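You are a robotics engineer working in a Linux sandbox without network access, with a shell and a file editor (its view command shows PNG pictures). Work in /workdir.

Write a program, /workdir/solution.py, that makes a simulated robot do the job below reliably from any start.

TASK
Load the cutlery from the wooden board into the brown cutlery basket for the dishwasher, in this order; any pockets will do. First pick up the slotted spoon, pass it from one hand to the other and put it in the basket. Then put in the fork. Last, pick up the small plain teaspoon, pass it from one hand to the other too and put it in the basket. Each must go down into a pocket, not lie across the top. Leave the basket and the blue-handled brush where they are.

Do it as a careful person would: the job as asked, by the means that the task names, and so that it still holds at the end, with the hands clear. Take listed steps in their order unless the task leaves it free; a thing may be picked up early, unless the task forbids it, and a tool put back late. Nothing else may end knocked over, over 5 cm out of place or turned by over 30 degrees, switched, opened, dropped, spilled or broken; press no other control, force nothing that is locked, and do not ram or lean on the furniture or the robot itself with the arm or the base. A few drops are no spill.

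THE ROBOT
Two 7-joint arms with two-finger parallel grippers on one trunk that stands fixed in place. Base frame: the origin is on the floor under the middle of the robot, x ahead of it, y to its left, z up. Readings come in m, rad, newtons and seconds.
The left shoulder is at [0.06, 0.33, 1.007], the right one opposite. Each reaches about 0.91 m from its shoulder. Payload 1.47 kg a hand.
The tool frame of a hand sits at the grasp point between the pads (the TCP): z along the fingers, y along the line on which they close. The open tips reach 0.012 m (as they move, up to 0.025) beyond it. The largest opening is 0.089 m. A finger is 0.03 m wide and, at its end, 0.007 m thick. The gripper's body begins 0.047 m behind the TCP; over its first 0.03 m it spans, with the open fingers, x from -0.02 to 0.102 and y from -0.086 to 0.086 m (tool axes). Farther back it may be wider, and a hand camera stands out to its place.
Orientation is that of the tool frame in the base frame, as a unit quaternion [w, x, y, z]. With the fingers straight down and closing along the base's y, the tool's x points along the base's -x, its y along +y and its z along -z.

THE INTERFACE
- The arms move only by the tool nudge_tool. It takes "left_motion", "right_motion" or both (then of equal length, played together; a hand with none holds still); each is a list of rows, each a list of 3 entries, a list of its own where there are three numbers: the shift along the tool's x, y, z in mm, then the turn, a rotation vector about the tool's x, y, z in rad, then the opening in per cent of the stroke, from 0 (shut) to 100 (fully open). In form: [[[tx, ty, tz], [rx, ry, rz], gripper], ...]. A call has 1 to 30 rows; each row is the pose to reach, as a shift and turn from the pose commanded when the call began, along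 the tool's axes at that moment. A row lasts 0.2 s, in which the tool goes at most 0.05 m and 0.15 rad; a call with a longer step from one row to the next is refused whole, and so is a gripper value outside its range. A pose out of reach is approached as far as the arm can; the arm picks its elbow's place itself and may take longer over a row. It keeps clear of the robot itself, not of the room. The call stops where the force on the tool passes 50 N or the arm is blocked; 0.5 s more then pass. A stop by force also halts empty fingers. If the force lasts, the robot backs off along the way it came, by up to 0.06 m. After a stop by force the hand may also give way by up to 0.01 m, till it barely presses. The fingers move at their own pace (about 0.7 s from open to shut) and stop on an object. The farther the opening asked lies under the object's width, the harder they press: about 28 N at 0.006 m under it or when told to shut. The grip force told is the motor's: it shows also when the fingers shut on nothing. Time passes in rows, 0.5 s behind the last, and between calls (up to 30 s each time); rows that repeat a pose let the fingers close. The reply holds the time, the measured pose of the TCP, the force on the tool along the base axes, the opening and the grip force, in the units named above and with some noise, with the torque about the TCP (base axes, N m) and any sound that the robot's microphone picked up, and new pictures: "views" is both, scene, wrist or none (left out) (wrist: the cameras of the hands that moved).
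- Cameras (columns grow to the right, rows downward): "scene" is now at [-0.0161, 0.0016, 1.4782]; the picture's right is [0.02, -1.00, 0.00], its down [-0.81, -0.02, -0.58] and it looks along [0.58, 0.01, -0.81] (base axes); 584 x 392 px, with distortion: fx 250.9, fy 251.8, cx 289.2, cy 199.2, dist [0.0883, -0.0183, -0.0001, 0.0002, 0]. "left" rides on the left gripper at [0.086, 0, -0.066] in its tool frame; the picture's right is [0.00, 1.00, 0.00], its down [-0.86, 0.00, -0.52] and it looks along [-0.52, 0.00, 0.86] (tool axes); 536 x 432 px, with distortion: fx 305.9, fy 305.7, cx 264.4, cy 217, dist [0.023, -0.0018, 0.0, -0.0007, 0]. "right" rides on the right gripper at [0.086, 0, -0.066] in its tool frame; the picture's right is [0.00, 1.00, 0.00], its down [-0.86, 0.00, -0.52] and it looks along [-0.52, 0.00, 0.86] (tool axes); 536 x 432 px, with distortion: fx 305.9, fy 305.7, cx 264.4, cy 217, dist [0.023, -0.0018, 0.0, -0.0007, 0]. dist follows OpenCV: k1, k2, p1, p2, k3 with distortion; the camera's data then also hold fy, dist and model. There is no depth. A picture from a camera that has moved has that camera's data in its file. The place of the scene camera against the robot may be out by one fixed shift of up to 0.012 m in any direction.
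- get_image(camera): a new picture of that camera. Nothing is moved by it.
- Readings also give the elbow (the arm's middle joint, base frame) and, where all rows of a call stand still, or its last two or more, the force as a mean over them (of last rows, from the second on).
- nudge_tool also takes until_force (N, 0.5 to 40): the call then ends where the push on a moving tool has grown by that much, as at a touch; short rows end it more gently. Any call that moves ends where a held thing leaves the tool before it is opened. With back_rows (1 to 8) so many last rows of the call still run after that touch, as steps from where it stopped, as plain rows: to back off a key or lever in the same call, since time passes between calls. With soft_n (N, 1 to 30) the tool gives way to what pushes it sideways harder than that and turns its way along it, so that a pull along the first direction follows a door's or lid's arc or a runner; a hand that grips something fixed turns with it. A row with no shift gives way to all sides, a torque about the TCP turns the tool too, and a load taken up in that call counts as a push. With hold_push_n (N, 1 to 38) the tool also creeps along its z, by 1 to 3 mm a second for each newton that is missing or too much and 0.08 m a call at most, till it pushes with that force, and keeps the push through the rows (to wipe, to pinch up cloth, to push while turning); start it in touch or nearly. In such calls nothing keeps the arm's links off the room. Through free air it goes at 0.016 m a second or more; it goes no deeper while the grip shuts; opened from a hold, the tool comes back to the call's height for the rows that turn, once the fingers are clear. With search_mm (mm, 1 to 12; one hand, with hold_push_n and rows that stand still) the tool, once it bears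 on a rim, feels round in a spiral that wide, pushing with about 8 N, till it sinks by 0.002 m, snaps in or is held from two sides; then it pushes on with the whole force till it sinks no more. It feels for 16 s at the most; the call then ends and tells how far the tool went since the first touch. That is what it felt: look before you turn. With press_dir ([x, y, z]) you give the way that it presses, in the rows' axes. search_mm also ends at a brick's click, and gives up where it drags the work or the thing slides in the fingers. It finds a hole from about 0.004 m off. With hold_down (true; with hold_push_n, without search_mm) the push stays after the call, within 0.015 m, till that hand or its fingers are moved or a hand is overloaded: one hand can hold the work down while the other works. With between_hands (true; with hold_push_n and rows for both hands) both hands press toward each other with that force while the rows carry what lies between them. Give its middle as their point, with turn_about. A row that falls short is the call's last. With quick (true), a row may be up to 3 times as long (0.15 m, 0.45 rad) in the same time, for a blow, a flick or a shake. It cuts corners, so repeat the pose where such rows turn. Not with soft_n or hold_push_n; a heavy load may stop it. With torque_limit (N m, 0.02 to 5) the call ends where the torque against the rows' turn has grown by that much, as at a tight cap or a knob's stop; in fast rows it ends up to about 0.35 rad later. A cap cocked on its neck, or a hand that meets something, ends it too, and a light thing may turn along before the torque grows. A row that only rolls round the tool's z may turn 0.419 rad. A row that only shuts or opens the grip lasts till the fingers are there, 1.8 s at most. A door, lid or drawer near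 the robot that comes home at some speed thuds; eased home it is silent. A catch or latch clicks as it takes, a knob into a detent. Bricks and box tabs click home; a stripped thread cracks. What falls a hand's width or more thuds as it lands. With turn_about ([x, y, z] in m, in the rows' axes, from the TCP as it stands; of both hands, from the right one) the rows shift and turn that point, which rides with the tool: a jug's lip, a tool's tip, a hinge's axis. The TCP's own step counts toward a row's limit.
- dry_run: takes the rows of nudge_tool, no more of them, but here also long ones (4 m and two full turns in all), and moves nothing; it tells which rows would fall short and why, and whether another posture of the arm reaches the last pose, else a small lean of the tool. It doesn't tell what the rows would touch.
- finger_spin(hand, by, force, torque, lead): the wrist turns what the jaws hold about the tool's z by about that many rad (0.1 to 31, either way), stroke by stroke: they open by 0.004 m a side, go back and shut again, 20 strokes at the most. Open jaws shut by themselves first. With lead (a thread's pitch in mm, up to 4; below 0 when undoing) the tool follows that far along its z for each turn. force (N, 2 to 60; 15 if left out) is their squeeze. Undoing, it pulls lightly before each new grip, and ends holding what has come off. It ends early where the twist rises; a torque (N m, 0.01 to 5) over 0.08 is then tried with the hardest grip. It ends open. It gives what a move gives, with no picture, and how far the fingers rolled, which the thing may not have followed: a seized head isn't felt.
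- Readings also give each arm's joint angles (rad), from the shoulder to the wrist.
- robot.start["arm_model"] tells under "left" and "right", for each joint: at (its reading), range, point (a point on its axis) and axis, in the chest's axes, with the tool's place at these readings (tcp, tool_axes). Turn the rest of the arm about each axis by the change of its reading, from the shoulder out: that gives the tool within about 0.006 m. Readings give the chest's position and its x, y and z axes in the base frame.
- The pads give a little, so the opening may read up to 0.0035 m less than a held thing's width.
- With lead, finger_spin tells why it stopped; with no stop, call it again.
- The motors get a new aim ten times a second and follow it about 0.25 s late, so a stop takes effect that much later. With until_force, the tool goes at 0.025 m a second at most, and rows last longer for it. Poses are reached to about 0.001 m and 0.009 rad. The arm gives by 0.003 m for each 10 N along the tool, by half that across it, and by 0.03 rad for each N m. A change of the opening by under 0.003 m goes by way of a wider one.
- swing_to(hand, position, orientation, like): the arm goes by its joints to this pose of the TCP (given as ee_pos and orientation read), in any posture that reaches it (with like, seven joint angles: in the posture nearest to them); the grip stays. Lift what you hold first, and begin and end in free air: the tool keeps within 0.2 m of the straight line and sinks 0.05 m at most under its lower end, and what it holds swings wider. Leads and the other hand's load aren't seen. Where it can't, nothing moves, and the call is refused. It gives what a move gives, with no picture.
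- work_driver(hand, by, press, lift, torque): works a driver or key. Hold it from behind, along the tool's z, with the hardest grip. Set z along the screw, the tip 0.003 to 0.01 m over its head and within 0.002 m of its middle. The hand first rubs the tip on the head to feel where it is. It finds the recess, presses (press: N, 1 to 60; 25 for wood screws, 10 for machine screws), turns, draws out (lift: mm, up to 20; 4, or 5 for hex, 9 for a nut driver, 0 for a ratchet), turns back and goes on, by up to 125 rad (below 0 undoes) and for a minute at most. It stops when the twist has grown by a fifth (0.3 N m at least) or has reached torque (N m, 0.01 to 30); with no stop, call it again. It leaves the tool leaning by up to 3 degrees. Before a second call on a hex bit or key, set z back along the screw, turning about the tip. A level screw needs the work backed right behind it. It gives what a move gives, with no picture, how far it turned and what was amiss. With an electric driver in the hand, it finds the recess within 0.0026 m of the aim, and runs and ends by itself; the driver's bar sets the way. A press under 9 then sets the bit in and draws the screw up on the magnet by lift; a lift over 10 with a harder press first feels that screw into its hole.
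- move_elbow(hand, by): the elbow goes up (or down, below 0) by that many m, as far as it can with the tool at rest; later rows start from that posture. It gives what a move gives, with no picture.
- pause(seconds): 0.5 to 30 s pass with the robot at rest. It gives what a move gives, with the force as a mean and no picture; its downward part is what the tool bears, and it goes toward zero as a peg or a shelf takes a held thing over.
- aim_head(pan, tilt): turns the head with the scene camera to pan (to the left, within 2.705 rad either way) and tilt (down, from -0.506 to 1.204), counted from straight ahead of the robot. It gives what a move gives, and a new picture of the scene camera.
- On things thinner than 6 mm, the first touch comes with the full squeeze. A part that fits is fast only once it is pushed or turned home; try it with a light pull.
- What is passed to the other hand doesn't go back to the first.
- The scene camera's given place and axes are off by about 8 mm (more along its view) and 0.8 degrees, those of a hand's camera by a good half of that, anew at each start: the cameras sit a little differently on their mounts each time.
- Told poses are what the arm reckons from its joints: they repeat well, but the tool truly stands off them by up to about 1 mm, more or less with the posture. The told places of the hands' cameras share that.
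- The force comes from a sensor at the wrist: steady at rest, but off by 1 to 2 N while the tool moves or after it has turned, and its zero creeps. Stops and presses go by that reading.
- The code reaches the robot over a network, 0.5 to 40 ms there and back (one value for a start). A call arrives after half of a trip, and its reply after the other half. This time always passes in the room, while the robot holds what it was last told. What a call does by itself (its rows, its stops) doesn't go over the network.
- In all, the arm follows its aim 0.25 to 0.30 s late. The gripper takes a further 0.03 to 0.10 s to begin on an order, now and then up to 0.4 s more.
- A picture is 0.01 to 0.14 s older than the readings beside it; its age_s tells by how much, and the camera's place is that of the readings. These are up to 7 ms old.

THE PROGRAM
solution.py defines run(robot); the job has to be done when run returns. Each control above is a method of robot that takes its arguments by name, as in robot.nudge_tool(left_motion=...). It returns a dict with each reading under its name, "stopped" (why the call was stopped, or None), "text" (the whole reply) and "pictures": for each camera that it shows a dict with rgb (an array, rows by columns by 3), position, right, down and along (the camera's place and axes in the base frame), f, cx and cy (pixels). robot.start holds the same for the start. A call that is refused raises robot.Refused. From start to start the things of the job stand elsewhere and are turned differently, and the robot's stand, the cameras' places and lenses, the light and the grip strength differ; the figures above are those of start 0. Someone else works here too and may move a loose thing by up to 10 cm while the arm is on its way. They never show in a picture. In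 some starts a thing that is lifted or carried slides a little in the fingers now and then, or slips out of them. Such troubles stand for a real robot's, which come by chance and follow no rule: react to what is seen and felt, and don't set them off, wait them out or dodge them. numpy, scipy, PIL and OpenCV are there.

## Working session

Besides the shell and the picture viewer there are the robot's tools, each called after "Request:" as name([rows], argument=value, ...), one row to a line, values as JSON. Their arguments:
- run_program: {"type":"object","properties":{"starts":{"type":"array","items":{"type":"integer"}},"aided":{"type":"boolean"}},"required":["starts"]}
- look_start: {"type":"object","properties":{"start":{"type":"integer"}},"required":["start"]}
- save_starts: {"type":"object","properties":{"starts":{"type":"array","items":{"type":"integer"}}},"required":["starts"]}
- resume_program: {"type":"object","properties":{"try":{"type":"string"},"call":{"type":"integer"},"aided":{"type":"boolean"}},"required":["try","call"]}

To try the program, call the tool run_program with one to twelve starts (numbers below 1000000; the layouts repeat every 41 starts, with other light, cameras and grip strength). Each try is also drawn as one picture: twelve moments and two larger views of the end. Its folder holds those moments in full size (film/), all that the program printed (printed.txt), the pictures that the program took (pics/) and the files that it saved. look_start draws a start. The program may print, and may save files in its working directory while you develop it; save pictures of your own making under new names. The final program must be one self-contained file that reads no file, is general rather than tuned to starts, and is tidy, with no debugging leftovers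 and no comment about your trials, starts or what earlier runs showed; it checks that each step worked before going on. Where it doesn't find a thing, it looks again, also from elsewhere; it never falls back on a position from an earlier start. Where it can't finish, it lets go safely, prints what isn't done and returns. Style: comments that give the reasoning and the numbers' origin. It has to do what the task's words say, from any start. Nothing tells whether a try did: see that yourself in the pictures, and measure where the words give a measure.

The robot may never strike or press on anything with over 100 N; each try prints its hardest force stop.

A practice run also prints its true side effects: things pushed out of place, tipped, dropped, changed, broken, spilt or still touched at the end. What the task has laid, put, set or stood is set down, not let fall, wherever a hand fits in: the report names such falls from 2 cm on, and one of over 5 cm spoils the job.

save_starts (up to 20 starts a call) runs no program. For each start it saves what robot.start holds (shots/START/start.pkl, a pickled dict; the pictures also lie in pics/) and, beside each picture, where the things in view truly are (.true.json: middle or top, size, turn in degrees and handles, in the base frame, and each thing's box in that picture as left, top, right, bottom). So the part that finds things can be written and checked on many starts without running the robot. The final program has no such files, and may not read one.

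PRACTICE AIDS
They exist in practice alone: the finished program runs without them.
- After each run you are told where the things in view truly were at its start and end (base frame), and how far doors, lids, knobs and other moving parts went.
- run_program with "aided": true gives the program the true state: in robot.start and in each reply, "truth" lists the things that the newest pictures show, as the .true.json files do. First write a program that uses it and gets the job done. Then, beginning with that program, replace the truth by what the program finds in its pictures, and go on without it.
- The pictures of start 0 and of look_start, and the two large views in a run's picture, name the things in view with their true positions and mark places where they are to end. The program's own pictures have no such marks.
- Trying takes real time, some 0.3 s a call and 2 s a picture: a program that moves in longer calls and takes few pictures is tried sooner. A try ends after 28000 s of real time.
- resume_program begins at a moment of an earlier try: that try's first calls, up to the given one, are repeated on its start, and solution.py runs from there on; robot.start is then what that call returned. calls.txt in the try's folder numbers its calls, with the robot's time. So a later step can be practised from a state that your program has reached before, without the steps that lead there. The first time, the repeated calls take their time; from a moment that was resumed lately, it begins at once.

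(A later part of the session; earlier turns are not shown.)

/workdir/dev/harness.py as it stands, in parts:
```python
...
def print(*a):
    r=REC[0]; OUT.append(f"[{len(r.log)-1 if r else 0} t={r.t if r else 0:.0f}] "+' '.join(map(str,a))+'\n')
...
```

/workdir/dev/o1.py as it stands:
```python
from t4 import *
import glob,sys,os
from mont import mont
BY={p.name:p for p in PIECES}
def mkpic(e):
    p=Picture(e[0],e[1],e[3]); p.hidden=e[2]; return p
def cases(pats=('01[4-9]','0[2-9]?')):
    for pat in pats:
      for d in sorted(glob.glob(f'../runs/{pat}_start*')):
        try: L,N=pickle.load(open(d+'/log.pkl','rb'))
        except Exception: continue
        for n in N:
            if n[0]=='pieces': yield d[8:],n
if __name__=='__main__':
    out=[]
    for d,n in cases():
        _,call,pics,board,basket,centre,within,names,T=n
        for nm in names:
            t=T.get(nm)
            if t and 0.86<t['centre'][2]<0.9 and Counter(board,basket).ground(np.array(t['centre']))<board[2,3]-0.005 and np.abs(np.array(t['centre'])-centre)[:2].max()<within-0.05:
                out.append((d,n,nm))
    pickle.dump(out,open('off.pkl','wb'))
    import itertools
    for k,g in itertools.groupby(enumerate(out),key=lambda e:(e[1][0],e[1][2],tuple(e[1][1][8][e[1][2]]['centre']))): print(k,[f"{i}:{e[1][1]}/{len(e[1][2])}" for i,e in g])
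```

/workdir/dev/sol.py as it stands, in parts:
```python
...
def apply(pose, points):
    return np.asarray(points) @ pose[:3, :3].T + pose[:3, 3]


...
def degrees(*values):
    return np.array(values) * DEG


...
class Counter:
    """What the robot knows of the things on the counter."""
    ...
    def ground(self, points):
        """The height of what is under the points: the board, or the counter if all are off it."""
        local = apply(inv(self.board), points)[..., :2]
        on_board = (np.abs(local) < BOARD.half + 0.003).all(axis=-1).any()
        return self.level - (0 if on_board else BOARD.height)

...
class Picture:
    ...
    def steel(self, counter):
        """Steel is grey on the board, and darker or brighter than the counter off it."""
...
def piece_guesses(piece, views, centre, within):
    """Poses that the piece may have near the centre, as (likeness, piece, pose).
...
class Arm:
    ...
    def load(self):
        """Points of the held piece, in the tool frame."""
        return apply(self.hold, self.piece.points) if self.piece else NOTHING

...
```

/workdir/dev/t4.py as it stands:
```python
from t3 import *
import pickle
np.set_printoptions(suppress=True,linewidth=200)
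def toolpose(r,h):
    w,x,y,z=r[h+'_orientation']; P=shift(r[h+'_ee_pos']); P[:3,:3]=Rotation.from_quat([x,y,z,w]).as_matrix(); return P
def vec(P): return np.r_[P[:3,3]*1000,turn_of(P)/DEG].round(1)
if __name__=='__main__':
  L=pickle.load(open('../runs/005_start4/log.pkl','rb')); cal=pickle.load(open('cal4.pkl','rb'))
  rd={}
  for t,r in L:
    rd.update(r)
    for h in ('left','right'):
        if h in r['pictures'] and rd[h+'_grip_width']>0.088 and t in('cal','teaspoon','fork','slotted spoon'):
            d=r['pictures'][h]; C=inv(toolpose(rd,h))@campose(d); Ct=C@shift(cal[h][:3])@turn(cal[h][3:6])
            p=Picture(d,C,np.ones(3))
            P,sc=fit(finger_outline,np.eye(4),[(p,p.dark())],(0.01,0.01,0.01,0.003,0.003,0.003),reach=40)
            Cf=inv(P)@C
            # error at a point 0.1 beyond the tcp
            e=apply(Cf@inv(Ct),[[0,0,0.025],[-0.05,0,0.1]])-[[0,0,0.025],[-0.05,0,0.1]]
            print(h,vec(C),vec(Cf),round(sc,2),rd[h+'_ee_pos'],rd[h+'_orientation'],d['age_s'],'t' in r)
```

Request:
run_program(starts=[82,83,84,85,86,87,88,89,90,91], aided=true)

```text
start 82: the program ran to its end; ended at 260 s after 148 calls; force stops 0; side effects: none; picture: runs/023_start82/film.png
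truly, at the start (base frame, m): slotted spoon middle [0.456, -0.289, 0.89], turned -34.0 degrees; cutlery basket middle [0.55, 0.15, 0.934], turned 146.0 degrees; fork middle [0.441, -0.189, 0.89], turned 0.0 degrees; teaspoon middle [0.57, -0.409, 0.887], turned 0.0 degrees
truly, at the end (base frame, m): slotted spoon middle [0.574, 0.208, 0.966], turned -177.0 degrees; cutlery basket middle [0.55, 0.15, 0.934], turned 145.0 degrees; fork middle [0.499, 0.01, 0.935], turned 88.0 degrees; teaspoon middle [0.44, 0.079, 0.937], turned -66.0 degrees
truly, parts that move: right bench cupboard door turns from 0 (shut) to 108 (open) degrees: 0 at the start, 0 to 0 on the way, 0 at the end; top bench drawer unit drawer slides from 0 (shut) to 475 (open) mm: 0 at the start, 0 to 0 on the way, 0 at the end

start 83: the program ran to its end; ended at 455 s after 257 calls; force stops 0; side effects: none; picture: runs/023_start83/film.png
truly, at the start (base frame, m): slotted spoon middle [0.605, -0.286, 0.89], turned -178.0 degrees; cutlery basket middle [0.559, 0.111, 0.934], turned 101.0 degrees; fork middle [0.507, -0.093, 0.89], turned 23.0 degrees; teaspoon middle [0.62, -0.35, 0.887], turned 0.0 degrees
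truly, at the end (base frame, m): slotted spoon middle [0.568, 0.178, 0.957], turned -10.0 degrees; cutlery basket middle [0.559, 0.111, 0.934], turned 101.0 degrees; fork middle [0.608, 0.099, 0.959], turned 102.0 degrees; teaspoon middle [0.528, 0.065, 0.935], turned -166.0 degrees
truly, parts that move: right bench cupboard door turns from 0 (shut) to 108 (open) degrees: 0 at the start, 0 to 0 on the way, 0 at the end; top bench drawer unit drawer slides from 0 (shut) to 475 (open) mm: 0 at the start, 0 to 0 on the way, 0 at the end; left bench cupboard door turns from 0 (shut) to 108 (open) degrees: 0 at the start, 0 to 0 on the way, 0 at the end; second bench drawer unit drawer slides from 0 (shut) to 475 (open) mm: 0 at the start, 0 to 0 on the way, 0 at the end

start 84: the program ran to its end; ended at 823 s after 466 calls; force stops 0; side effects: none; picture: runs/023_start84/film.png
truly, at the start (base frame, m): slotted spoon middle [0.634, -0.009, 0.89], turned 141.0 degrees; cutlery basket middle [0.565, 0.465, 0.934], turned 156.0 degrees; fork middle [0.526, 0.124, 0.889], turned 16.0 degrees; teaspoon middle [0.67, -0.119, 0.887], turned 0.0 degrees
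truly, at the end (base frame, m): slotted spoon middle [0.642, 0.581, 0.949], turned 44.0 degrees; cutlery basket middle [0.561, 0.468, 0.934], turned 155.0 degrees; fork middle [0.576, 0.621, 0.945], turned 154.0 degrees; teaspoon middle [0.596, 0.4, 0.94], turned 156.0 degrees
truly, parts that move: top bench drawer unit drawer slides from 0 (shut) to 475 (open) mm: 0 at the start, 0 to 0 on the way, 0 at the end; left bench cupboard door turns from 0 (shut) to 108 (open) degrees: 0 at the start, 0 to 0 on the way, 0 at the end; belt switch turns from 0 (shut) to 50 (open) degrees: 0 at the start, 0 to 0 on the way, 0 at the end; main switch turns from 0 (shut) to 90 (open) degrees: 0 at the start, 0 to 0 on the way, 0 at the end; second bench drawer unit drawer slides from 0 (shut) to 475 (open) mm: 0 at the start, 0 to 0 on the way, 0 at the end; third bench drawer unit drawer slides from 0 (shut) to 475 (open) mm: 0 at the start, 0 to 0 on the way, 0 at the end

start 85: the program ran to its end; ended at 290 s after 156 calls; force stops 0; side effects: none; picture: runs/023_start85/film.png
truly, at the start (base frame, m): slotted spoon middle [0.587, -0.244, 0.89], turned 153.0 degrees; cutlery basket middle [0.585, 0.101, 0.934], turned 79.0 degrees; fork middle [0.641, -0.099, 0.89], turned -6.0 degrees; teaspoon middle [0.62, -0.359, 0.887], turned 0.0 degrees
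truly, at the end (base frame, m): slotted spoon middle [0.627, 0.122, 0.951], turned 20.0 degrees; cutlery basket middle [0.585, 0.101, 0.934], turned 79.0 degrees; fork middle [0.617, 0.042, 0.945], turned -101.0 degrees; teaspoon middle [0.529, 0.167, 0.931], turned -42.0 degrees
truly, parts that move: right bench cupboard door turns from 0 (shut) to 108 (open) degrees: 0 at the start, 0 to 0 on the way, 0 at the end; top bench drawer unit drawer slides from 0 (shut) to 475 (open) mm: 0 at the start, 0 to 0 on the way, 0 at the end

start 86: the program ran to its end; ended at 256 s after 137 calls; force stops 0; side effects: none; picture: runs/023_start86/film.png
truly, at the start (base frame, m): slotted spoon middle [0.49, 0.024, 0.89], turned 0.0 degrees; cutlery basket middle [0.486, 0.518, 0.934], turned 169.0 degrees; fork middle [0.525, 0.099, 0.89], turned 169.0 degrees; teaspoon middle [0.57, -0.096, 0.887], turned 0.0 degrees; large wooden board middle [0.59, -0.086, 0.874], turned -90.0 degrees; dish brush middle [0.59, -0.216, 0.9], turned 0.0 degrees
truly, at the end (base frame, m): slotted spoon middle [0.54, 0.483, 0.957], turned -136.0 degrees; cutlery basket middle [0.486, 0.518, 0.934], turned 169.0 degrees; fork middle [0.492, 0.668, 0.958], turned -10.0 degrees; teaspoon middle [0.508, 0.348, 0.932], turned 110.0 degrees
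truly, parts that move: top bench drawer unit drawer slides from 0 (shut) to 475 (open) mm: 0 at the start, 0 to 0 on the way, 0 at the end; left bench cupboard door turns from 0 (shut) to 108 (open) degrees: 0 at the start, 0 to 0 on the way, 0 at the end; second bench drawer unit drawer slides from 0 (shut) to 475 (open) mm: 0 at the start, 0 to 0 on the way, 0 at the end; main switch turns from 0 (shut) to 90 (open) degrees: 0 at the start, 0 to 0 on the way, 0 at the end

start 87: the program ran to its end; ended at 281 s after 145 calls; force stops 0; side effects: none; picture: runs/023_start87/film.png
truly, at the start (base frame, m): slotted spoon middle [0.655, 0.046, 0.89], turned 176.0 degrees; cutlery basket middle [0.641, 0.602, 0.934], turned -67.0 degrees; fork middle [0.57, 0.202, 0.89], turned 127.0 degrees; teaspoon middle [0.62, -0.024, 0.887], turned 0.0 degrees
truly, at the end (base frame, m): slotted spoon middle [0.6, 0.552, 0.949], turned -5.0 degrees; cutlery basket middle [0.641, 0.602, 0.934], turned -67.0 degrees; fork middle [0.586, 0.619, 0.938], turned -8.0 degrees; teaspoon middle [0.469, 0.592, 0.934], turned -5.0 degrees
truly, parts that move: top bench drawer unit drawer slides from 0 (shut) to 475 (open) mm: 0 at the start, 0 to 0 on the way, 0 at the end; second bench drawer unit drawer slides from 0 (shut) to 475 (open) mm: 0 at the start, 0 to 0 on the way, 0 at the end; belt switch turns from 0 (shut) to 50 (open) degrees: 0 at the start, 0 to 0 on the way, 0 at the end; green wash button slides from 0 (shut) to 4 (open) mm: -0 at the start, -0 to -0 on the way, -0 at the end; main switch turns from 0 (shut) to 90 (open) degrees: 0 at the start, 0 to 0 on the way, 0 at the end; left bench cupboard door turns from 0 (shut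) to 108 (open) degrees: 0 at the start, 0 to 0 on the way, 0 at the end; red stop button slides from 0 (shut) to 4 (open) mm: -0 at the start, -0 to -0 on the way, -0 at the end

start 88: the program ran to its end; ended at 245 s after 136 calls; force stops 0; side effects: none; picture: runs/023_start88/film.png
truly, at the start (base frame, m): slotted spoon middle [0.476, -0.262, 0.89], turned 111.0 degrees; cutlery basket middle [0.64, 0.321, 0.934], turned -80.0 degrees; fork middle [0.553, -0.083, 0.89], turned -149.0 degrees; teaspoon middle [0.62, -0.32, 0.887], turned 0.0 degrees
truly, at the end (base frame, m): slotted spoon middle [0.588, 0.283, 0.949], turned -14.0 degrees; cutlery basket middle [0.64, 0.321, 0.934], turned -80.0 degrees; fork middle [0.584, 0.335, 0.958], turned -80.0 degrees
truly, parts that move: right bench cupboard door turns from 0 (shut) to 108 (open) degrees: 0 at the start, 0 to 0 on the way, 0 at the end; top bench drawer unit drawer slides from 0 (shut) to 475 (open) mm: 0 at the start, 0 to 0 on the way, 0 at the end; left bench cupboard door turns from 0 (shut) to 108 (open) degrees: 0 at the start, 0 to 0 on the way, 0 at the end; second bench drawer unit drawer slides from 0 (shut) to 475 (open) mm: 0 at the start, 0 to 0 on the way, 0 at the end; red stop button slides from 0 (shut) to 4 (open) mm: -0 at the start, -0 to -0 on the way, -0 at the end; green wash button slides from 0 (shut) to 4 (open) mm: -0 at the start, -0 to -0 on the way, -0 at the end; belt switch turns from 0 (shut) to 50 (open) degrees: 0 at the start, 0 to 0 on the way, 0 at the end; main switch turns from 0 (shut) to 90 (open) degrees: 0 at the start, 0 to 0 on the way, 0 at the end

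start 89: the program ran to its end; ended at 422 s after 224 calls; force stops 0; side effects: none; picture: runs/023_start89/film.png
truly, at the start (base frame, m): slotted spoon middle [0.451, -0.023, 0.89], turned -170.0 degrees; cutlery basket middle [0.564, 0.339, 0.934], turned 142.0 degrees; fork middle [0.562, 0.051, 0.89], turned 178.0 degrees; teaspoon middle [0.57, -0.187, 0.887], turned 0.0 degrees; large wooden board middle [0.59, -0.177, 0.874], turned -90.0 degrees
truly, at the end (base frame, m): slotted spoon middle [0.545, 0.293, 0.963], turned -37.0 degrees; cutlery basket middle [0.564, 0.339, 0.934], turned 142.0 degrees; fork middle [0.636, 0.469, 0.959], turned -38.0 degrees; teaspoon middle [0.53, 0.209, 0.936], turned 180.0 degrees
truly, parts that move: left bench cupboard door turns from 0 (shut) to 108 (open) degrees: 0 at the start, 0 to 0 on the way, 0 at the end; top bench drawer unit drawer slides from 0 (shut) to 475 (open) mm: 0 at the start, 0 to 0 on the way, 0 at the end; second bench drawer unit drawer slides from 0 (shut) to 475 (open) mm: 0 at the start, 0 to 0 on the way, 0 at the end; red stop button slides from 0 (shut) to 4 (open) mm: -0 at the start, -0 to -0 on the way, -0 at the end; green wash button slides from 0 (shut) to 4 (open) mm: -0 at the start, -0 to -0 on the way, -0 at the end; belt switch turns from 0 (shut) to 50 (open) degrees: 0 at the start, 0 to 0 on the way, 0 at the end; main switch turns from 0 (shut) to 90 (open) degrees: 0 at the start, 0 to 0 on the way, 0 at the end; right bench cupboard door turns from 0 (shut) to 108 (open) degrees: 0 at the start, 0 to 0 on the way, 0 at the end

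start 90: the program ran to its end; ended at 239 s after 130 calls; force stops 0; side effects: none; picture: runs/023_start90/film.png
truly, at the start (base frame, m): slotted spoon middle [0.495, 0.07, 0.89], turned -9.0 degrees; cutlery basket middle [0.572, 0.528, 0.934], turned 49.0 degrees; fork middle [0.605, 0.214, 0.89], turned 154.0 degrees; teaspoon middle [0.62, -0.041, 0.887], turned 0.0 degrees
truly, at the end (base frame, m): slotted spoon middle [0.548, 0.469, 0.959], turned 15.0 degrees; cutlery basket middle [0.572, 0.528, 0.934], turned 49.0 degrees; fork middle [0.575, 0.576, 0.956], turned -49.0 degrees; teaspoon middle [0.485, 0.681, 0.935], turned -74.0 degrees
truly, parts that move: top bench drawer unit drawer slides from 0 (shut) to 475 (open) mm: 0 at the start, 0 to 0 on the way, 0 at the end; left bench cupboard door turns from 0 (shut) to 108 (open) degrees: 0 at the start, 0 to 0 on the way, 0 at the end; second bench drawer unit drawer slides from 0 (shut) to 475 (open) mm: 0 at the start, 0 to 0 on the way, 0 at the end

start 91: the program ran to its end; ended at 330 s after 195 calls; force stops 0; side effects: none; picture: runs/023_start91/film.png
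truly, at the start (base frame, m): slotted spoon middle [0.539, 0.048, 0.89], turned -166.0 degrees; cutlery basket middle [0.541, 0.443, 0.934], turned 83.0 degrees; fork middle [0.401, 0.168, 0.89], turned 89.0 degrees; teaspoon middle [0.57, -0.047, 0.887], turned 0.0 degrees; large wooden board middle [0.59, -0.037, 0.874], turned -90.0 degrees
truly, at the end (base frame, m): slotted spoon middle [0.577, 0.392, 0.947], turned 25.0 degrees; cutlery basket middle [0.541, 0.443, 0.934], turned 83.0 degrees; fork middle [0.503, 0.481, 0.938], turned -34.0 degrees
truly, parts that move: top bench drawer unit drawer slides from 0 (shut) to 475 (open) mm: 0 at the start, 0 to 0 on the way, 0 at the end; left bench cupboard door turns from 0 (shut) to 108 (open) degrees: 0 at the start, 0 to 0 on the way, 0 at the end; red stop button slides from 0 (shut) to 4 (open) mm: -0 at the start, -0 to -0 on the way, -0 at the end; green wash button slides from 0 (shut) to 4 (open) mm: -0 at the start, -0 to -0 on the way, -0 at the end; second bench drawer unit drawer slides from 0 (shut) to 475 (open) mm: 0 at the start, 0 to 0 on the way, 0 at the end; belt switch turns from 0 (shut) to 50 (open) degrees: 0 at the start, 0 to 0 on the way, 0 at the end; main switch turns from 0 (shut) to 90 (open) degrees: 0 at the start, 0 to 0 on the way, 0 at the end
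```

```bash
cd /workdir; python3 dev/sum.py 023
```

```text
023_start82 61s:OK 91f:OK <100 teaspoon: it is not where it was> 146t:OK 
023_start83 62s:OK 79f:slipR 127f:OK 156t:slipL 190t:slipL 224t:relay 255t:OK 
023_start84 64s:OK 89f:OK 106t:slipR 148t:slipL 191t:slipL 222t:slipL 258t:slipL <305 teaspoon: it lay differently at every look> <331 teaspoon: it lay differently at every look> <357 teaspoon: it lay differently at every look> <383 teaspoon: it lay differently at every look> 425t:relay 464t:OK 
023_start85 83s:OK 115f:OK 154t:OK 
023_start86 66s:OK 92f:OK 135t:OK 
023_start87 70s:OK 96f:OK 142t:OK 
023_start88 66s:OK 91f:OK 134t:OK 
023_start89 <56 slotted spoon: it met something on its way into the pocket> 83s:slipL <136 slotted spoon: the left arm cannot go the way that was planned> <139 slotted spoon: the left arm cannot go the way that was planned> 152s:OK 178f:OK 222t:OK 
023_start90 63s:OK 90f:OK 128t:OK 
023_start91 63s:OK 90f:OK 127t:slipL 193t:STRAY 
```

```bash
cd /workdir; sed -n '/^\[258 /,/^\[430 /p' runs/023_start84/out.txt | grep -v "find_box" | cut -c1-220 | head -70
```

```text
[258 t=454] teaspoon: it slipped out of the left hand
[266 t=469]   . spot_pieces views 1 | teas [714, -55, 888] yaw -179 pitch 0 roll -180 err [3, -3, 0] -1 tilt 176 cpu=0.7
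[272 t=474]   . spot_pieces views 2 | teas [713, -54, 885] yaw -180 pitch -5 roll -177 err [2, -2, -3] -2 tilt 176 cpu=0.9
[272 t=474]   . choose_grip left place 0.064 side/lean/cant [180.0, 25.0, 0.0] play 0.018 cpu=1.9
[285 t=505]   . spot_pieces views 2 | teas [708, -53, 890] yaw -176 pitch -13 roll 1 err [-3, -1, 2] 2 tilt 176 cpu=0.7
[285 t=505]   . choose_grip left place 0.072 side/lean/cant [0.0, -25.0, 0.0] play 0.018 cpu=1.8
[293 t=515]   . spot_pieces views 2 | teas [711, -52, 883] yaw -177 pitch -6 roll 179 err [0, 0, -5] 1 tilt 176 cpu=0.7
[293 t=515]   . choose_grip left place 0.04 side/lean/cant [0.0, -40.0, 0.0] play 0.018 cpu=1.7
[299 t=523]   . spot_pieces views 2 | teas [709, -52, 890] yaw -178 pitch -12 roll -2 err [-2, 0, 2] -0 tilt 176 cpu=0.7
[299 t=523]   . choose_grip left place 0.072 side/lean/cant [180.0, 25.0, 0.0] play 0.018 cpu=1.7
[305 t=532]   . spot_pieces views 2 | teas [711, -52, 884] yaw -176 pitch -5 roll 175 err [0, 0, -4] 2 tilt 176 cpu=0.8
[305 t=532]   . choose_grip left place 0.04 side/lean/cant [0.0, -40.0, 0.0] play 0.018 cpu=1.8
[305 t=532] teaspoon: it lay differently at every look
[307 t=536]   . choose_grip left place 0.04 side/lean/cant [0.0, -40.0, 0.0] play 0.018 cpu=1.8
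[313 t=544]   . spot_pieces views 2 | teas [708, -52, 890] yaw -178 pitch -12 roll -2 err [-3, 0, 2] -0 tilt 176 cpu=0.7
[313 t=544]   . choose_grip left place 0.072 side/lean/cant [0.0, -25.0, 0.0] play 0.018 cpu=1.6
[319 t=551]   . spot_pieces views 2 | teas [712, -52, 883] yaw -176 pitch -5 roll 177 err [1, 0, -5] 2 tilt 176 cpu=0.7
[319 t=551]   . choose_grip left place 0.04 side/lean/cant [0.0, -40.0, 0.0] play 0.018 cpu=1.7
[325 t=558]   . spot_pieces views 2 | teas [709, -52, 890] yaw -179 pitch -12 roll -2 err [-2, 0, 2] -1 tilt 176 cpu=0.7
[325 t=558]   . choose_grip left place 0.072 side/lean/cant [180.0, 25.0, 0.0] play 0.018 cpu=1.6
[331 t=567]   . spot_pieces views 2 | teas [711, -52, 884] yaw -176 pitch -5 roll 176 err [0, 0, -4] 2 tilt 176 cpu=0.7
[331 t=567]   . choose_grip left place 0.04 side/lean/cant [0.0, -40.0, 0.0] play 0.018 cpu=1.7
[331 t=567] teaspoon: it lay differently at every look
[333 t=572]   . choose_grip left place 0.04 side/lean/cant [0.0, -40.0, 0.0] play 0.018 cpu=1.9
[339 t=580]   . spot_pieces views 2 | teas [708, -52, 890] yaw -178 pitch -12 roll -2 err [-3, 0, 2] -0 tilt 176 cpu=0.7
[339 t=580]   . choose_grip left place 0.072 side/lean/cant [180.0, 25.0, 0.0] play 0.018 cpu=1.7
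[345 t=588]   . spot_pieces views 2 | teas [712, -53, 884] yaw -176 pitch -5 roll 176 err [1, -1, -4] 2 tilt 176 cpu=0.8
[345 t=588]   . choose_grip left place 0.04 side/lean/cant [0.0, -40.0, 0.0] play 0.018 cpu=1.8
[351 t=597]   . spot_pieces views 2 | teas [708, -52, 890] yaw -178 pitch -13 roll -2 err [-3, 0, 2] -0 tilt 176 cpu=1.1
[351 t=597]   . choose_grip left place 0.072 side/lean/cant [0.0, -25.0, 0.0] play 0.018 cpu=2.0
[357 t=605]   . spot_pieces views 2 | teas [712, -52, 883] yaw -177 pitch -6 roll 179 err [1, 0, -5] 1 tilt 176 cpu=0.8
[357 t=605]   . choose_grip left place 0.04 side/lean/cant [180.0, 40.0, 0.0] play 0.018 cpu=1.9
[357 t=605] teaspoon: it lay differently at every look
[359 t=610]   . choose_grip left place 0.04 side/lean/cant [180.0, 40.0, 0.0] play 0.018 cpu=1.9
[365 t=619]   . spot_pieces views 2 | teas [709, -52, 891] yaw -177 pitch -14 roll -1 err [-2, 0, 3] 1 tilt 176 cpu=0.8
[365 t=619]   . choose_grip left place 0.072 side/lean/cant [180.0, 25.0, 0.0] play 0.018 cpu=2.0
[371 t=626]   . spot_pieces views 2 | teas [711, -52, 884] yaw -176 pitch -5 roll 176 err [0, 0, -4] 2 tilt 176 cpu=1.1
[371 t=626]   . choose_grip left place 0.04 side/lean/cant [0.0, -40.0, 0.0] play 0.018 cpu=2.0
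[377 t=635]   . spot_pieces views 2 | teas [709, -52, 890] yaw -179 pitch -12 roll -2 err [-2, 0, 2] -1 tilt 176 cpu=0.7
[377 t=635]   . choose_grip left place 0.072 side/lean/cant [0.0, -25.0, 0.0] play 0.018 cpu=1.6
[383 t=642]   . spot_pieces views 2 | teas [712, -52, 884] yaw -176 pitch -6 roll 177 err [1, 0, -4] 2 tilt 176 cpu=0.8
[383 t=642]   . choose_grip left place 0.04 side/lean/cant [0.0, -40.0, 0.0] play 0.018 cpu=1.9
[383 t=642] teaspoon: it lay differently at every look
[385 t=647]   . choose_grip left place 0.04 side/lean/cant [0.0, -40.0, 0.0] play 0.018 cpu=1.9
[391 t=654]   . spot_pieces views 2 | teas [712, -52, 884] yaw -177 pitch -6 roll 179 err [1, 0, -4] 1 tilt 176 cpu=0.9
[394 t=660]   . still_lies False cpu=4.8
[400 t=672]   . spot_pieces views 2 | teas [709, -52, 890] yaw -178 pitch -12 roll -2 err [-2, 0, 2] -0 tilt 176 cpu=0.8
[400 t=672]   . choose_grip left place 0.072 side/lean/cant [180.0, 25.0, 0.0] play 0.018 cpu=1.8
[406 t=680]   . spot_pieces views 2 | teas [711, -52, 884] yaw -176 pitch -5 roll 175 err [0, 0, -4] 2 tilt 176 cpu=0.8
[406 t=680]   . choose_grip left place 0.04 side/lean/cant [0.0, -40.0, 0.0] play 0.018 cpu=1.9
[412 t=689]   . spot_pieces views 2 | teas [711, -52, 884] yaw -176 pitch -7 roll 178 err [0, 0, -4] 2 tilt 176 cpu=0.7
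[415 t=695]   . still_lies False cpu=5.0
[416 t=702]   . touch left hit=False left [0, 0, 0] w=25.2 cpu=0.0
[417 t=704]   . touch left hit=True left [1, 0, 8] w=25.2 cpu=0.0
[418 t=706]   . take left teaspoon w=8.8 at [740, -50, 909] cpu=0.0
[423 t=720]   . touch left hit=True left [7, 0, 9] w=8.8 cpu=0.0
[425 t=722]   . lay_down  cpu=0.4
[425 t=722] teaspoon: it lay awkwardly, and has been laid down anew
[425 t=722]   . choose_grip left place 0.03 side/lean/cant [0.0, 55.0, 0.0] play 0.018 cpu=11.3
[431 t=739]   . spot_pieces views 2 | teas [640, 73, 892] yaw 62 pitch -11 roll 2 err [0, 4, 4] 2 tilt 176 cpu=0.7
[431 t=739]   . choose_grip left place 0.03 side/lean/cant [0.0, 55.0, 0.0] play 0.018 cpu=9.4
[437 t=754]   . spot_pieces views 2 | teas [640, 69, 885] yaw 59 pitch -5 roll -178 err [0, 0, -3] -1 tilt 176 cpu=0.7
[437 t=754]   . choose_grip left place 0.03 side/lean/cant [0.0, 55.0, 0.0] play 0.018 cpu=9.5
[443 t=769]   . spot_pieces views 2 | teas [639, 69, 885] yaw 60 pitch -5 roll -178 err [-1, 0, -3] -0 tilt 176 cpu=0.7
[446 t=772]   . still_lies True cpu=0.4
[447 t=774]   . touch left hit=False left [0, 1, 0] w=26.8 cpu=0.0
[448 t=776]   . touch left hit=True left [-1, 0, 4] w=26.8 cpu=0.0
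[449 t=778]   . take left teaspoon w=8.4 at [620, 34, 906] cpu=0.0
[453 t=789]   . turn_upright  cpu=0.2
[457 t=802]   . head_picture  cpu=0.0
```

```bash
cd /workdir; sed -n '/^\[3[0-9] /,/^\[153 /p' runs/023_start89/out.txt | cut -c1-200 | head -70; cat dev/f.sh dev/show.py
```

```text
[32 t=53]   . spot_pieces views 2 | slot [450, -23, 889] yaw -170 pitch 8 roll 178 err [-1, 0, -1] -0 tilt 0 | fork [560, 51, 891] yaw 179 pitch 1 roll -1 err [-2, 0, 1] 1 tilt 0 cpu=3.5
[32 t=53]   . choose_grip right place 0.096 side/lean/cant [180.0, 0.0, 0.0] play 0.018 cpu=0.1
[35 t=62]   . still_lies True cpu=0.9
[36 t=64]   . touch right hit=False left [0, 0, 1] w=27.6 cpu=0.0
[37 t=66]   . touch right hit=True left [0, 0, 10] w=27.6 cpu=0.0
[38 t=68]   . take right slotted spoon w=10.9 at [448, -23, 905] cpu=0.0
[44 t=80]   . touch left hit=False left [0, 2, 1] w=43.9 cpu=0.0
[45 t=83]   . take left slotted spoon w=2.9 at [554, -47, 1033] cpu=0.0
[47 t=85]   . pass_over  cpu=0.2
[51 t=94]   . turn_upright  cpu=0.2
[54 t=98]   . head_picture  cpu=0.0
[54 t=98]   . find_box [565, 340, 1001] yaw 52.4 seen 1.00 cpu=0.1
[55 t=103]   . touch left hit=True left [-4, -3, 45] w=2.9 cpu=0.0
[56 t=104] slotted spoon: it met something on its way into the pocket
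[60 t=119]   . touch left hit=True left [0, -2, 1] w=2.9 cpu=0.0
[62 t=121]   . lay_down  cpu=0.6
[62 t=121]   . choose_grip left place 0.048 side/lean/cant [180.0, 0.0, 0.0] play 0.018 cpu=0.7
[68 t=130]   . spot_pieces views 2 | slot [569, -62, 887] yaw 22 pitch -0 roll 0 err [0, 0, -3] -0 tilt 0 | fork [563, 50, 891] yaw 178 pitch 0 roll -1 err [1, -1, 1] 0 tilt 0 cpu=3.7
[68 t=130]   . choose_grip left place 0.048 side/lean/cant [0.0, 25.0, 0.0] play 0.018 cpu=6.9
[74 t=149]   . spot_pieces views 2 | slot [568, -62, 886] yaw 22 pitch -0 roll 1 err [-1, 0, -4] -0 tilt 0 | fork [562, 51, 890] yaw 179 pitch 1 roll -1 err [0, 0, 0] 1 tilt 0 | teas [571, -186, 890] 
[77 t=156]   . still_lies True cpu=0.4
[78 t=157]   . touch left hit=False left [0, 0, 0] w=34.8 cpu=0.0
[79 t=159]   . touch left hit=True left [1, -1, 10] w=34.8 cpu=0.0
[80 t=161]   . take left slotted spoon w=17.9 at [523, -80, 909] cpu=0.0
[83 t=167] slotted spoon: it slipped out of the left hand
[91 t=179]   . spot_pieces views 1 | slot [555, -186, 888] yaw -32 pitch 0 roll 0 err [0, 2, -2] 0 tilt 0 | teas [558, -228, 888] yaw -39 pitch -0 roll 180 err [2, 0, 1] -0 tilt 18 cpu=3.0
[101 t=201]   . spot_pieces views 2 | slot [555, -187, 886] yaw -32 pitch -1 roll -2 err [0, 1, -4] -0 tilt 0 | teas [557, -230, 888] yaw -40 pitch -2 roll 8 err [1, -2, 1] -1 tilt 18 cpu=4.0
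[101 t=201]   . choose_grip left place 0.096 side/lean/cant [0.0, 12.0, 0.0] play 0.018 cpu=0.4
[110 t=217]   . spot_pieces views 2 | slot [555, -187, 887] yaw -32 pitch -1 roll -0 err [0, 1, -3] 0 tilt 0 | teas [557, -229, 890] yaw -40 pitch -3 roll 4 err [1, -1, 3] -1 tilt 18 cpu=3.3
[113 t=224]   . still_lies False cpu=0.4
[119 t=228]   . spot_pieces views 2 | teas [557, -229, 890] yaw -40 pitch -2 roll 5 err [1, -1, 3] -1 tilt 18 | slot [600, -115, 887] yaw -27 pitch -0 roll -1 err [-1, 0, -3] -0 tilt 0 cpu=3.4
[119 t=228]   . choose_grip left place 0.048 side/lean/cant [0.0, 25.0, 0.0] play 0.018 cpu=3.1
[125 t=239]   . spot_pieces views 2 | teas [557, -229, 890] yaw -39 pitch -1 roll 12 err [1, -1, 3] -0 tilt 18 | slot [600, -114, 887] yaw -27 pitch -1 roll -1 err [-1, 1, -3] 0 tilt 0 cpu=3.7
[128 t=245]   . still_lies True cpu=0.5
[129 t=247]   . touch left hit=False left [0, -1, 0] w=34.8 cpu=0.0
[130 t=249]   . touch left hit=True left [0, -1, 10] w=34.8 cpu=0.0
[131 t=251]   . take left slotted spoon w=17.7 at [558, -93, 909] cpu=0.0
[135 t=259]   . turn_upright  cpu=0.3
[136 t=259] slotted spoon: the left arm cannot go the way that was planned
[138 t=261]   . turn_upright  cpu=0.1
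[139 t=261] slotted spoon: the left arm cannot go the way that was planned
[141 t=263]   . turn_upright  cpu=0.1
[145 t=276]   . head_picture  cpu=0.0
[145 t=276]   . find_box [565, 340, 1001] yaw 52.5 seen 0.98 cpu=0.1
[146 t=281]   . touch left hit=False left [1, 0, -1] w=17.2 cpu=0.0
[147 t=284]   . touch left hit=True left [18, 0, 10] w=16.9 cpu=0.0
[149 t=286]   . put_in {'slotted spoon': 3} cpu=0.8
[152 t=293]   . find_box [565, 340, 1004] yaw 52.5 seen 0.90 cpu=0.1
[152 t=293]   . measure_basket  cpu=0.4
[152 t=293]   . spot_pieces views 1 | fork [564, 47, 877] yaw 179 pitch -0 roll -0 err [2, -4, -13] 1 tilt 0 | teas [906, 534, 876] yaw 80 pitch -0 roll -90 err [350, 762, -11] 119 tilt 18 cpu=2.7
[152 t=293] slotted spoon: in the basket
[152 t=293]   . choose_grip left place 0.15 side/lean/cant [0.0, -12.0, 0.0] play 0.018 cpu=1.6
[158 t=305]   . spot_pieces views 2 | fork [563, 51, 890] yaw 179 pitch 1 roll 0 err [1, 0, 0] 1 tilt 0 cpu=1.6
[161 t=311]   . still_lies True cpu=0.7
[162 t=313]   . touch left hit=False left [0, -1, -1] w=40.0 cpu=0.0
[163 t=315]   . touch left hit=True left [0, 0, 10] w=40.0 cpu=0.0
[164 t=317]   . take left fork w=22.1 at [504, 52, 908] cpu=0.0
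[168 t=325]   . turn_upright  cpu=0.3
[171 t=332]   . head_picture  cpu=0.0
[171 t=332]   . find_box [565, 340, 1001] yaw 52.4 seen 0.99 cpu=0.1
[172 t=337]   . touch left hit=False left [0, -1, -1] w=22.1 cpu=0.0
[173 t=341]   . touch left hit=True left [-10, 0, 4] w=22.1 cpu=0.0
[175 t=343]   . put_in {'slotted spoon': 3, 'fork': 7} cpu=0.7
[178 t=346]   . find_box [565, 340, 1004] yaw 52.5 seen 0.89 cpu=0.1
[178 t=346]   . measure_basket  cpu=0.3
[178 t=346]   . spot_pieces views 1 | teas [907, 535, 876] yaw 81 pitch -0 roll -90 err [351, 763, -11] 120 tilt 18 cpu=1.8
[178 t=346] fork: in the basket
[178 t=346]   . choose_grip right place 0.072 side/lean/cant [0.0, 0.0, 0.0] play 0.018 cpu=0.3
[187 t=358]   . spot_pieces views 2 | teas [557, -230, 889] yaw -39 pitch -1 roll 8 err [1, -2, 2] -0 tilt 18 cpu=1.0
[190 t=362]   . still_lies True cpu=0.7
#!/bin/sh
# f.sh RUN a b [name]: trace lines, keeping only the named piece in spot_pieces lines
python3 - "$@" <<'PY'
import sys,re
run,a,b=sys.argv[1],int(sys.argv[2]),int(sys.argv[3]); nm=sys.argv[4] if len(sys.argv)>4 else ''
for l in open(f'/workdir/runs/{run}/out.txt'):
    m=re.match(r'\[(\d+) t=\d+\] +\.? ?(.*)',l)
    if not m or not a<=int(m[1])<=b or re.match('head_pic|find_box',m[2]): continue
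    s=re.sub(r' ?cpu=.*','',m[2]); p=s.split(' | '); s=' | '.join(p[:1]+[q for q in p[1:] if q.startswith(nm)])
    print(m[1],s.replace('spot_pieces ','')[:200])
PY
import pickle,sys,numpy as np
L=pickle.load(open(f'/workdir/runs/{sys.argv[1]}/log.pkl','rb'))[0]
a,b=int(sys.argv[2]),int(sys.argv[3]); name=sys.argv[4] if len(sys.argv)>4 else None
for i,(n,kw,r) in enumerate(L):
    if not a<=i<=b: continue
    h='left' if 'left_motion' in kw or kw.get('hand')=='left' else 'right'
    s=f"{i} {n[:5]} "+str({k:(len(v) if k.endswith('motion') else v) for k,v in kw.items()})
    if 't' in r: s+=f" t={r['t']} p={r[h+'_ee_pos']} w={r[h+'_grip_width']} g={r[h+'_grasp_force']} F={r[h+'_wrist_force']} q={np.round(r[h+'_joint angles'],1).tolist()}"
    ex={k[:60]:str(v)[:150] for k,v in r.items() if 'joints allow' not in k and not k.startswith(('stopped in','left_','right_','chest','head','t','pictures','arm_model')) and v is not None}
    if ex: s+=' '+str(ex)
    if name: s+=' '+str([(t['centre'],t['yaw'],t['tilt']) for t in r.get('truth',[]) if t['name'].startswith(name)])
    print(s)
```

```bash
cd /workdir; python3 dev/show.py 023_start89 44 57 slot | cut -c1-330
```

```text
44 nudge {'left_motion': 12, 'until_force': 4} t=80.0 p=[0.5539, -0.0471, 1.0326] w=0.0439 g=0.1 F=[0.2, -0.3, 0.2] q=[0.3, 0.3, 0.0, 1.7, 1.1, 1.2, -0.3] [([0.542, -0.116, 0.988], -101.0, 39)]
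45 nudge {'left_motion': 5} t=82.8 p=[0.5541, -0.0472, 1.0326] w=0.0029 g=18.4 F=[-0.1, 0.1, -0.6] q=[0.3, 0.3, 0.0, 1.7, 1.1, 1.2, -0.3] [([0.542, -0.117, 0.99], -101.0, 37)]
46 nudge {'right_motion': 2} t=84.3 p=[0.5396, -0.1271, 1.0008] w=0.0283 g=0.1 F=[0.2, -0.1, -0.6] q=[0.5, -0.0, -0.3, 2.1, 0.8, 0.9, -1.6] [([0.542, -0.117, 0.992], -100.0, 37)]
47 nudge {'right_motion': 2} t=85.4 p=[0.5339, -0.1571, 1.0389] w=0.0283 g=0.1 F=[0.3, -0.1, -0.4] q=[0.4, -0.1, -0.3, 2.1, 0.7, 1.1, -1.6] [([0.542, -0.118, 0.992], -100.0, 37)]
48 dry_r {'right_motion': 18} {'every row is in reach': ''} [([0.542, -0.118, 0.992], -100.0, 37)]
49 nudge {'right_motion': 18} t=89.7 p=[0.2796, -0.53, 1.2065] w=0.0283 g=0.0 F=[0.0, -0.2, -0.3] q=[-0.2, -0.5, -0.3, 1.8, -0.2, 1.9, -0.5] [([0.542, -0.118, 0.992], -100.0, 37)]
50 dry_r {'left_motion': 15} {'every row is in reach': ''} [([0.542, -0.118, 0.992], -100.0, 37)]
51 nudge {'left_motion': 15} t=94.1 p=[0.517, -0.0642, 1.0745] w=0.0029 g=18.5 F=[-0.3, 1.4, -1.7] q=[0.9, 0.4, -0.2, 1.3, -0.1, 1.4, 1.1] [([0.533, -0.066, 0.994], 27.0, 91)]
52 dry_r {'left_motion': 16} {'every row is in reach': ''} [([0.533, -0.066, 0.994], 27.0, 91)]
53 nudge {'left_motion': 18} t=98.3 p=[0.5352, 0.3907, 1.2074] w=0.0029 g=18.7 F=[-1.0, 1.5, -1.5] q=[0.4, -0.1, -0.5, 1.5, -0.0, 1.6, 0.3] [([0.551, 0.39, 1.127], 31.0, 91)]
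54 get_i {'camera': 'scene'} [([0.551, 0.39, 1.127], 31.0, 91)]
55 nudge {'left_motion': 25, 'until_force': 2} t=102.6 p=[0.5406, 0.3906, 1.1322] w=0.0029 g=18.4 F=[0.1, -0.4, -1.1] q=[0.4, -0.1, -0.5, 1.7, -0.1, 1.3, 0.3] {'stopped': "stopped in row 18 (left hand): the force on the tool changed by as much as was asked; the commanded pose now lies on the row's line, as far along as t"} [([0.
56 nudge {'left_motion': 3} t=103.8 p=[0.5365, 0.3904, 1.2051] w=0.0029 g=18.1 F=[0.6, -0.3, -0.6] q=[0.4, -0.1, -0.5, 1.5, -0.0, 1.6, 0.3] [([0.553, 0.389, 1.124], 27.0, 91)]
57 dry_r {'left_motion': 22} {'every row is in reach': ''} [([0.553, 0.389, 1.125], 27.0, 91)]
```

```bash
cd /workdir; cat dev/o7.py | head -50; cat dev/mont.py; ls runs/023_start89/pics | head -30
```

```text
from o1 import *
rng=np.random.default_rng(0); R={d:[] for d in(0,0.02,0.04,0.08)}
for d in sorted(glob.glob('../runs/0[12]?_start*')):
    if d[8:11]<'016': continue
    L,N=pickle.load(open(d+'/log.pkl','rb'))
    for n in N:
        if n[0]!='head': continue
        p=mkpic(n[2]); ev=p.basket()
        for s in R:
            a=rng.uniform(0,7); known=shift([s*np.cos(a),s*np.sin(a),0])@n[3]
            b,seen=find_box(BASKET,p,ev,known[:3,3],0.4,0)
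            R[s].append((norm((b-known)[:3,3]),seen-agreement(BASKET.outline,known,p,ev),seen))
for s,r in R.items():
    r=np.array(r); print(s,len(r),'alarm',((r[:,0]>0.012)&(r[:,1]>0.05)).sum(),'dist',np.percentile(r[:,0],[5,50,95,100]).round(3),'gain',np.percentile(r[:,1],[0,5,50,95,100]).round(2),'seen',r[:,2].min().round(2))
import sys,cv2,numpy as np,os
def mont(ims,cols,out,labels=None,scale=1.0):
    ims=[cv2.imread(i) if isinstance(i,str) else i.copy() for i in ims]
    ims=[cv2.cvtColor(i,cv2.COLOR_GRAY2BGR) if i.ndim==2 else i for i in ims]
    if scale!=1: ims=[cv2.resize(i,None,fx=scale,fy=scale,interpolation=cv2.INTER_AREA if scale<1 else cv2.INTER_CUBIC) for i in ims]
    h=max(i.shape[0] for i in ims); w=max(i.shape[1] for i in ims)
    rows=(len(ims)+cols-1)//cols
    M=np.zeros((rows*h,cols*w,3),np.uint8)
    for k,i in enumerate(ims):
        if labels: cv2.putText(i,str(labels[k]),(3,14),0,0.5,(0,0,255),1)
        M[k//cols*h:k//cols*h+i.shape[0],k%cols*w:k%cols*w+i.shape[1]]=i
    cv2.imwrite(out,M)
if __name__=='__main__':
    fs=sys.argv[3:]
    mont(fs,int(sys.argv[1]),'/workdir/tmp/m.png',[os.path.basename(f)[:-4] for f in fs],float(sys.argv[2]))
000_left.json
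000_left.png
000_right.json
000_right.png
000_scene.json
000_scene.png
001_left.json
001_left.png
002_right.json
002_right.png
009_scene.json
009_scene.png
012_right.json
012_right.png
016_right.json
016_right.png
022_left.json
022_left.png
025_left.json
025_left.png
029_left.json
029_left.png
036_right.json
036_right.png
039_right.json
039_right.png
044_right.json
044_right.png
068_scene.json
068_scene.png
```

```bash
cd /workdir; python3 - <<'E'
import pickle,sys,numpy as np
sys.path.insert(0,'dev')
from sol import *
L=pickle.load(open('runs/023_start89/log.pkl','rb'))[0]
print(L[55][2]['text'][:1500])
for i in (53,55,56):
    T={t['name']:t for t in L[i][2]['truth']}
    print(T['slotted spoon']); 
B=T['cutlery basket']; a=np.radians(B['yaw']+90); R=np.array([[np.cos(a),np.sin(a)],[-np.sin(a),np.cos(a)]])
for i in (53,55,56):
    T={t['name']:t for t in L[i][2]['truth']}
    print(R@(np.array(T['slotted spoon']['centre'])-B['centre'])[:2], R@(np.array(L[i][2]['left_ee_pos'])-B['centre'])[:2])
E
cat dev/o1.py; grep -h "met something" runs/0*/out.txt | wc -l; grep -H "met something" runs/0*/out.txt
```

```text
t: 102.6
left_ee_pos: [0.5406, 0.3906, 1.1322]
left_orientation: [0.006, 0.977, 0.194, 0.087]
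left_wrist_force: [0.1, -0.4, -1.1]
left_ft_torque: [0.04, 0.01, 0.01]
left_grip_width: 0.0029
left_grasp_force: 18.4
left_joint angles: [0.398, -0.126, -0.48, 1.737, -0.066, 1.34, 0.318]
left_elbow: [0.0779, 0.349, 1.3042]
right_ee_pos: [0.2799, -0.5296, 1.2065]
right_orientation: [0.001, 1.0, 0.0, -0.002]
right_wrist_force: [0.1, 0.1, 0.1]
right_ft_torque: [-0.01, 0.01, 0.0]
right_grip_width: 0.0283
right_grasp_force: 0.0
right_joint angles: [-0.173, -0.531, -0.337, 1.791, -0.176, 1.855, -0.515]
right_elbow: [-0.047, -0.3292, 1.285]
left joints allow a turn about the tool's z of: [3.316, -2.793]
chest position: [0.0, -0.0, 1.0068]
chest axes: [[1.0, 0.0, -0.0001], [0.0, 1.0, 0.0], [0.0001, 0.0, 1.0]]
head pan, tilt: [-0.002, 0.85]
stopped in row 18 (left hand): the force on the tool changed by as much as was asked; the commanded pose now lies on the row's line, as far along as the tool got
{'name': 'slotted spoon', 'centre': [0.551, 0.39, 1.127], 'size': [0.188, 0.048, 0.02], 'yaw': 31.0, 'tilt': 91, 'foot_top_z': [1.03, 1.224]}
{'name': 'slotted spoon', 'centre': [0.557, 0.389, 1.051], 'size': [0.188, 0.048, 0.02], 'yaw': 28.0, 'tilt': 91, 'foot_top_z': [0.954, 1.148]}
{'name': 'slotted spoon', 'centre': [0.553, 0.389, 1.124], 'size': [0.188, 0.048, 0.02], 'yaw': 27.0, 'tilt': 91, 'foot_top_z': [1.027, 1.221]}
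[-0.03218495 -0.04164288] [-0.02300911 -0.05452441]
[-0.03509091 -0.03629915] [-0.02625488 -0.05020758]
[-0.03262826 -0.03945119] [-0.02357306 -0.0533153 ]
from t4 import *
import glob,sys,os
from mont import mont
BY={p.name:p for p in PIECES}
def mkpic(e):
    p=Picture(e[0],e[1],e[3]); p.hidden=e[2]; return p
def cases(pats=('01[4-9]','0[2-9]?')):
    for pat in pats:
      for d in sorted(glob.glob(f'../runs/{pat}_start*')):
        try: L,N=pickle.load(open(d+'/log.pkl','rb'))
        except Exception: continue
        for n in N:
            if n[0]=='pieces': yield d[8:],n
if __name__=='__main__':
    out=[]
    for d,n in cases():
        _,call,pics,board,basket,centre,within,names,T=n
        for nm in names:
            t=T.get(nm)
            if t and 0.86<t['centre'][2]<0.9 and Counter(board,basket).ground(np.array(t['centre']))<board[2,3]-0.005 and np.abs(np.array(t['centre'])-centre)[:2].max()<within-0.05:
                out.append((d,n,nm))
    pickle.dump(out,open('off.pkl','wb'))
    import itertools
    for k,g in itertools.groupby(enumerate(out),key=lambda e:(e[1][0],e[1][2],tuple(e[1][1][8][e[1][2]]['centre']))): print(k,[f"{i}:{e[1][1]}/{len(e[1][2])}" for i,e in g])
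2
runs/021_start5/out.txt:[141 t=246] slotted spoon: it met something on its way into the pocket
runs/023_start89/out.txt:[56 t=104] slotted spoon: it met something on its way into the pocket
```

```bash
cd /workdir/dev; cat > q1.py <<'E'
from o1 import *
import multiprocessing as mp
def gap(piece,pose):
    z=apply(pose,piece.points)[:,2]; front=piece.points[:,0]>0.58*piece.length
    return abs(z[front].min()-z[~front].min()), z.min()
def work(a):
    d,n=a
    _,call,pics,board,basket,centre,within,names,T=n
    c=Counter(board,basket); out=[]
    nm=min(names,key=lambda m:norm(np.array(T[m]['centre'])-centre) if m in T else 9)
    t=T.get(nm)
    if not t or norm(np.array(t['centre'])-centre)>0.03: return None
    P=[mkpic(e) for e in pics]; views=[(p,p.steel(c)) for p in P]
    cen=np.r_[centre[:2],c.ground(centre)+0.008]
    for s,pc,pose in piece_guesses(BY[nm],views,cen,0.14):
        g,lo=gap(pc,pose); out.append((s,np.degrees(np.arccos(pose[2,2])),g,lo-c.ground(apply(pose,pc.points)),pose))
    return d,call,nm,t,out
if __name__=='__main__':
    cv2.setNumThreads(1)
    with mp.Pool(2) as p: R=[r for r in p.imap(work,((d,n) for d,n in cases(('01[6-9]','0[2-9]?')) if len(n[2])==2)) if r]
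    pickle.dump(R,open('q1.pkl','wb')); print(len(R))
E
time python3 q1.py
```

```text
multiprocessing.pool.RemoteTraceback: 
"""
Traceback (most recent call last):
  File "/workdir/dev/q1.py", line 10, in work
    nm=min(names,key=lambda m:norm(np.array(T[m]['centre'])-centre) if m in T else 9)
ValueError: min() iterable argument is empty
"""

The above exception was the direct cause of the following exception:

Traceback (most recent call last):
  File "/workdir/dev/q1.py", line 20, in <module>
    with mp.Pool(2) as p: R=[r for r in p.imap(work,((d,n) for d,n in cases(('01[6-9]','0[2-9]?')) if len(n[2])==2)) if r]
                                        ~~~~~~^^^^^^^^^^^^^^^^^^^^^^^^^^^^^^^^^^^^^^^^^^^^^^^^^^^^^^^^^^^^^^^^^^^^^^
ValueError: min() iterable argument is empty

real	2m3.275s
user	4m0.347s
sys	0m3.494s
```

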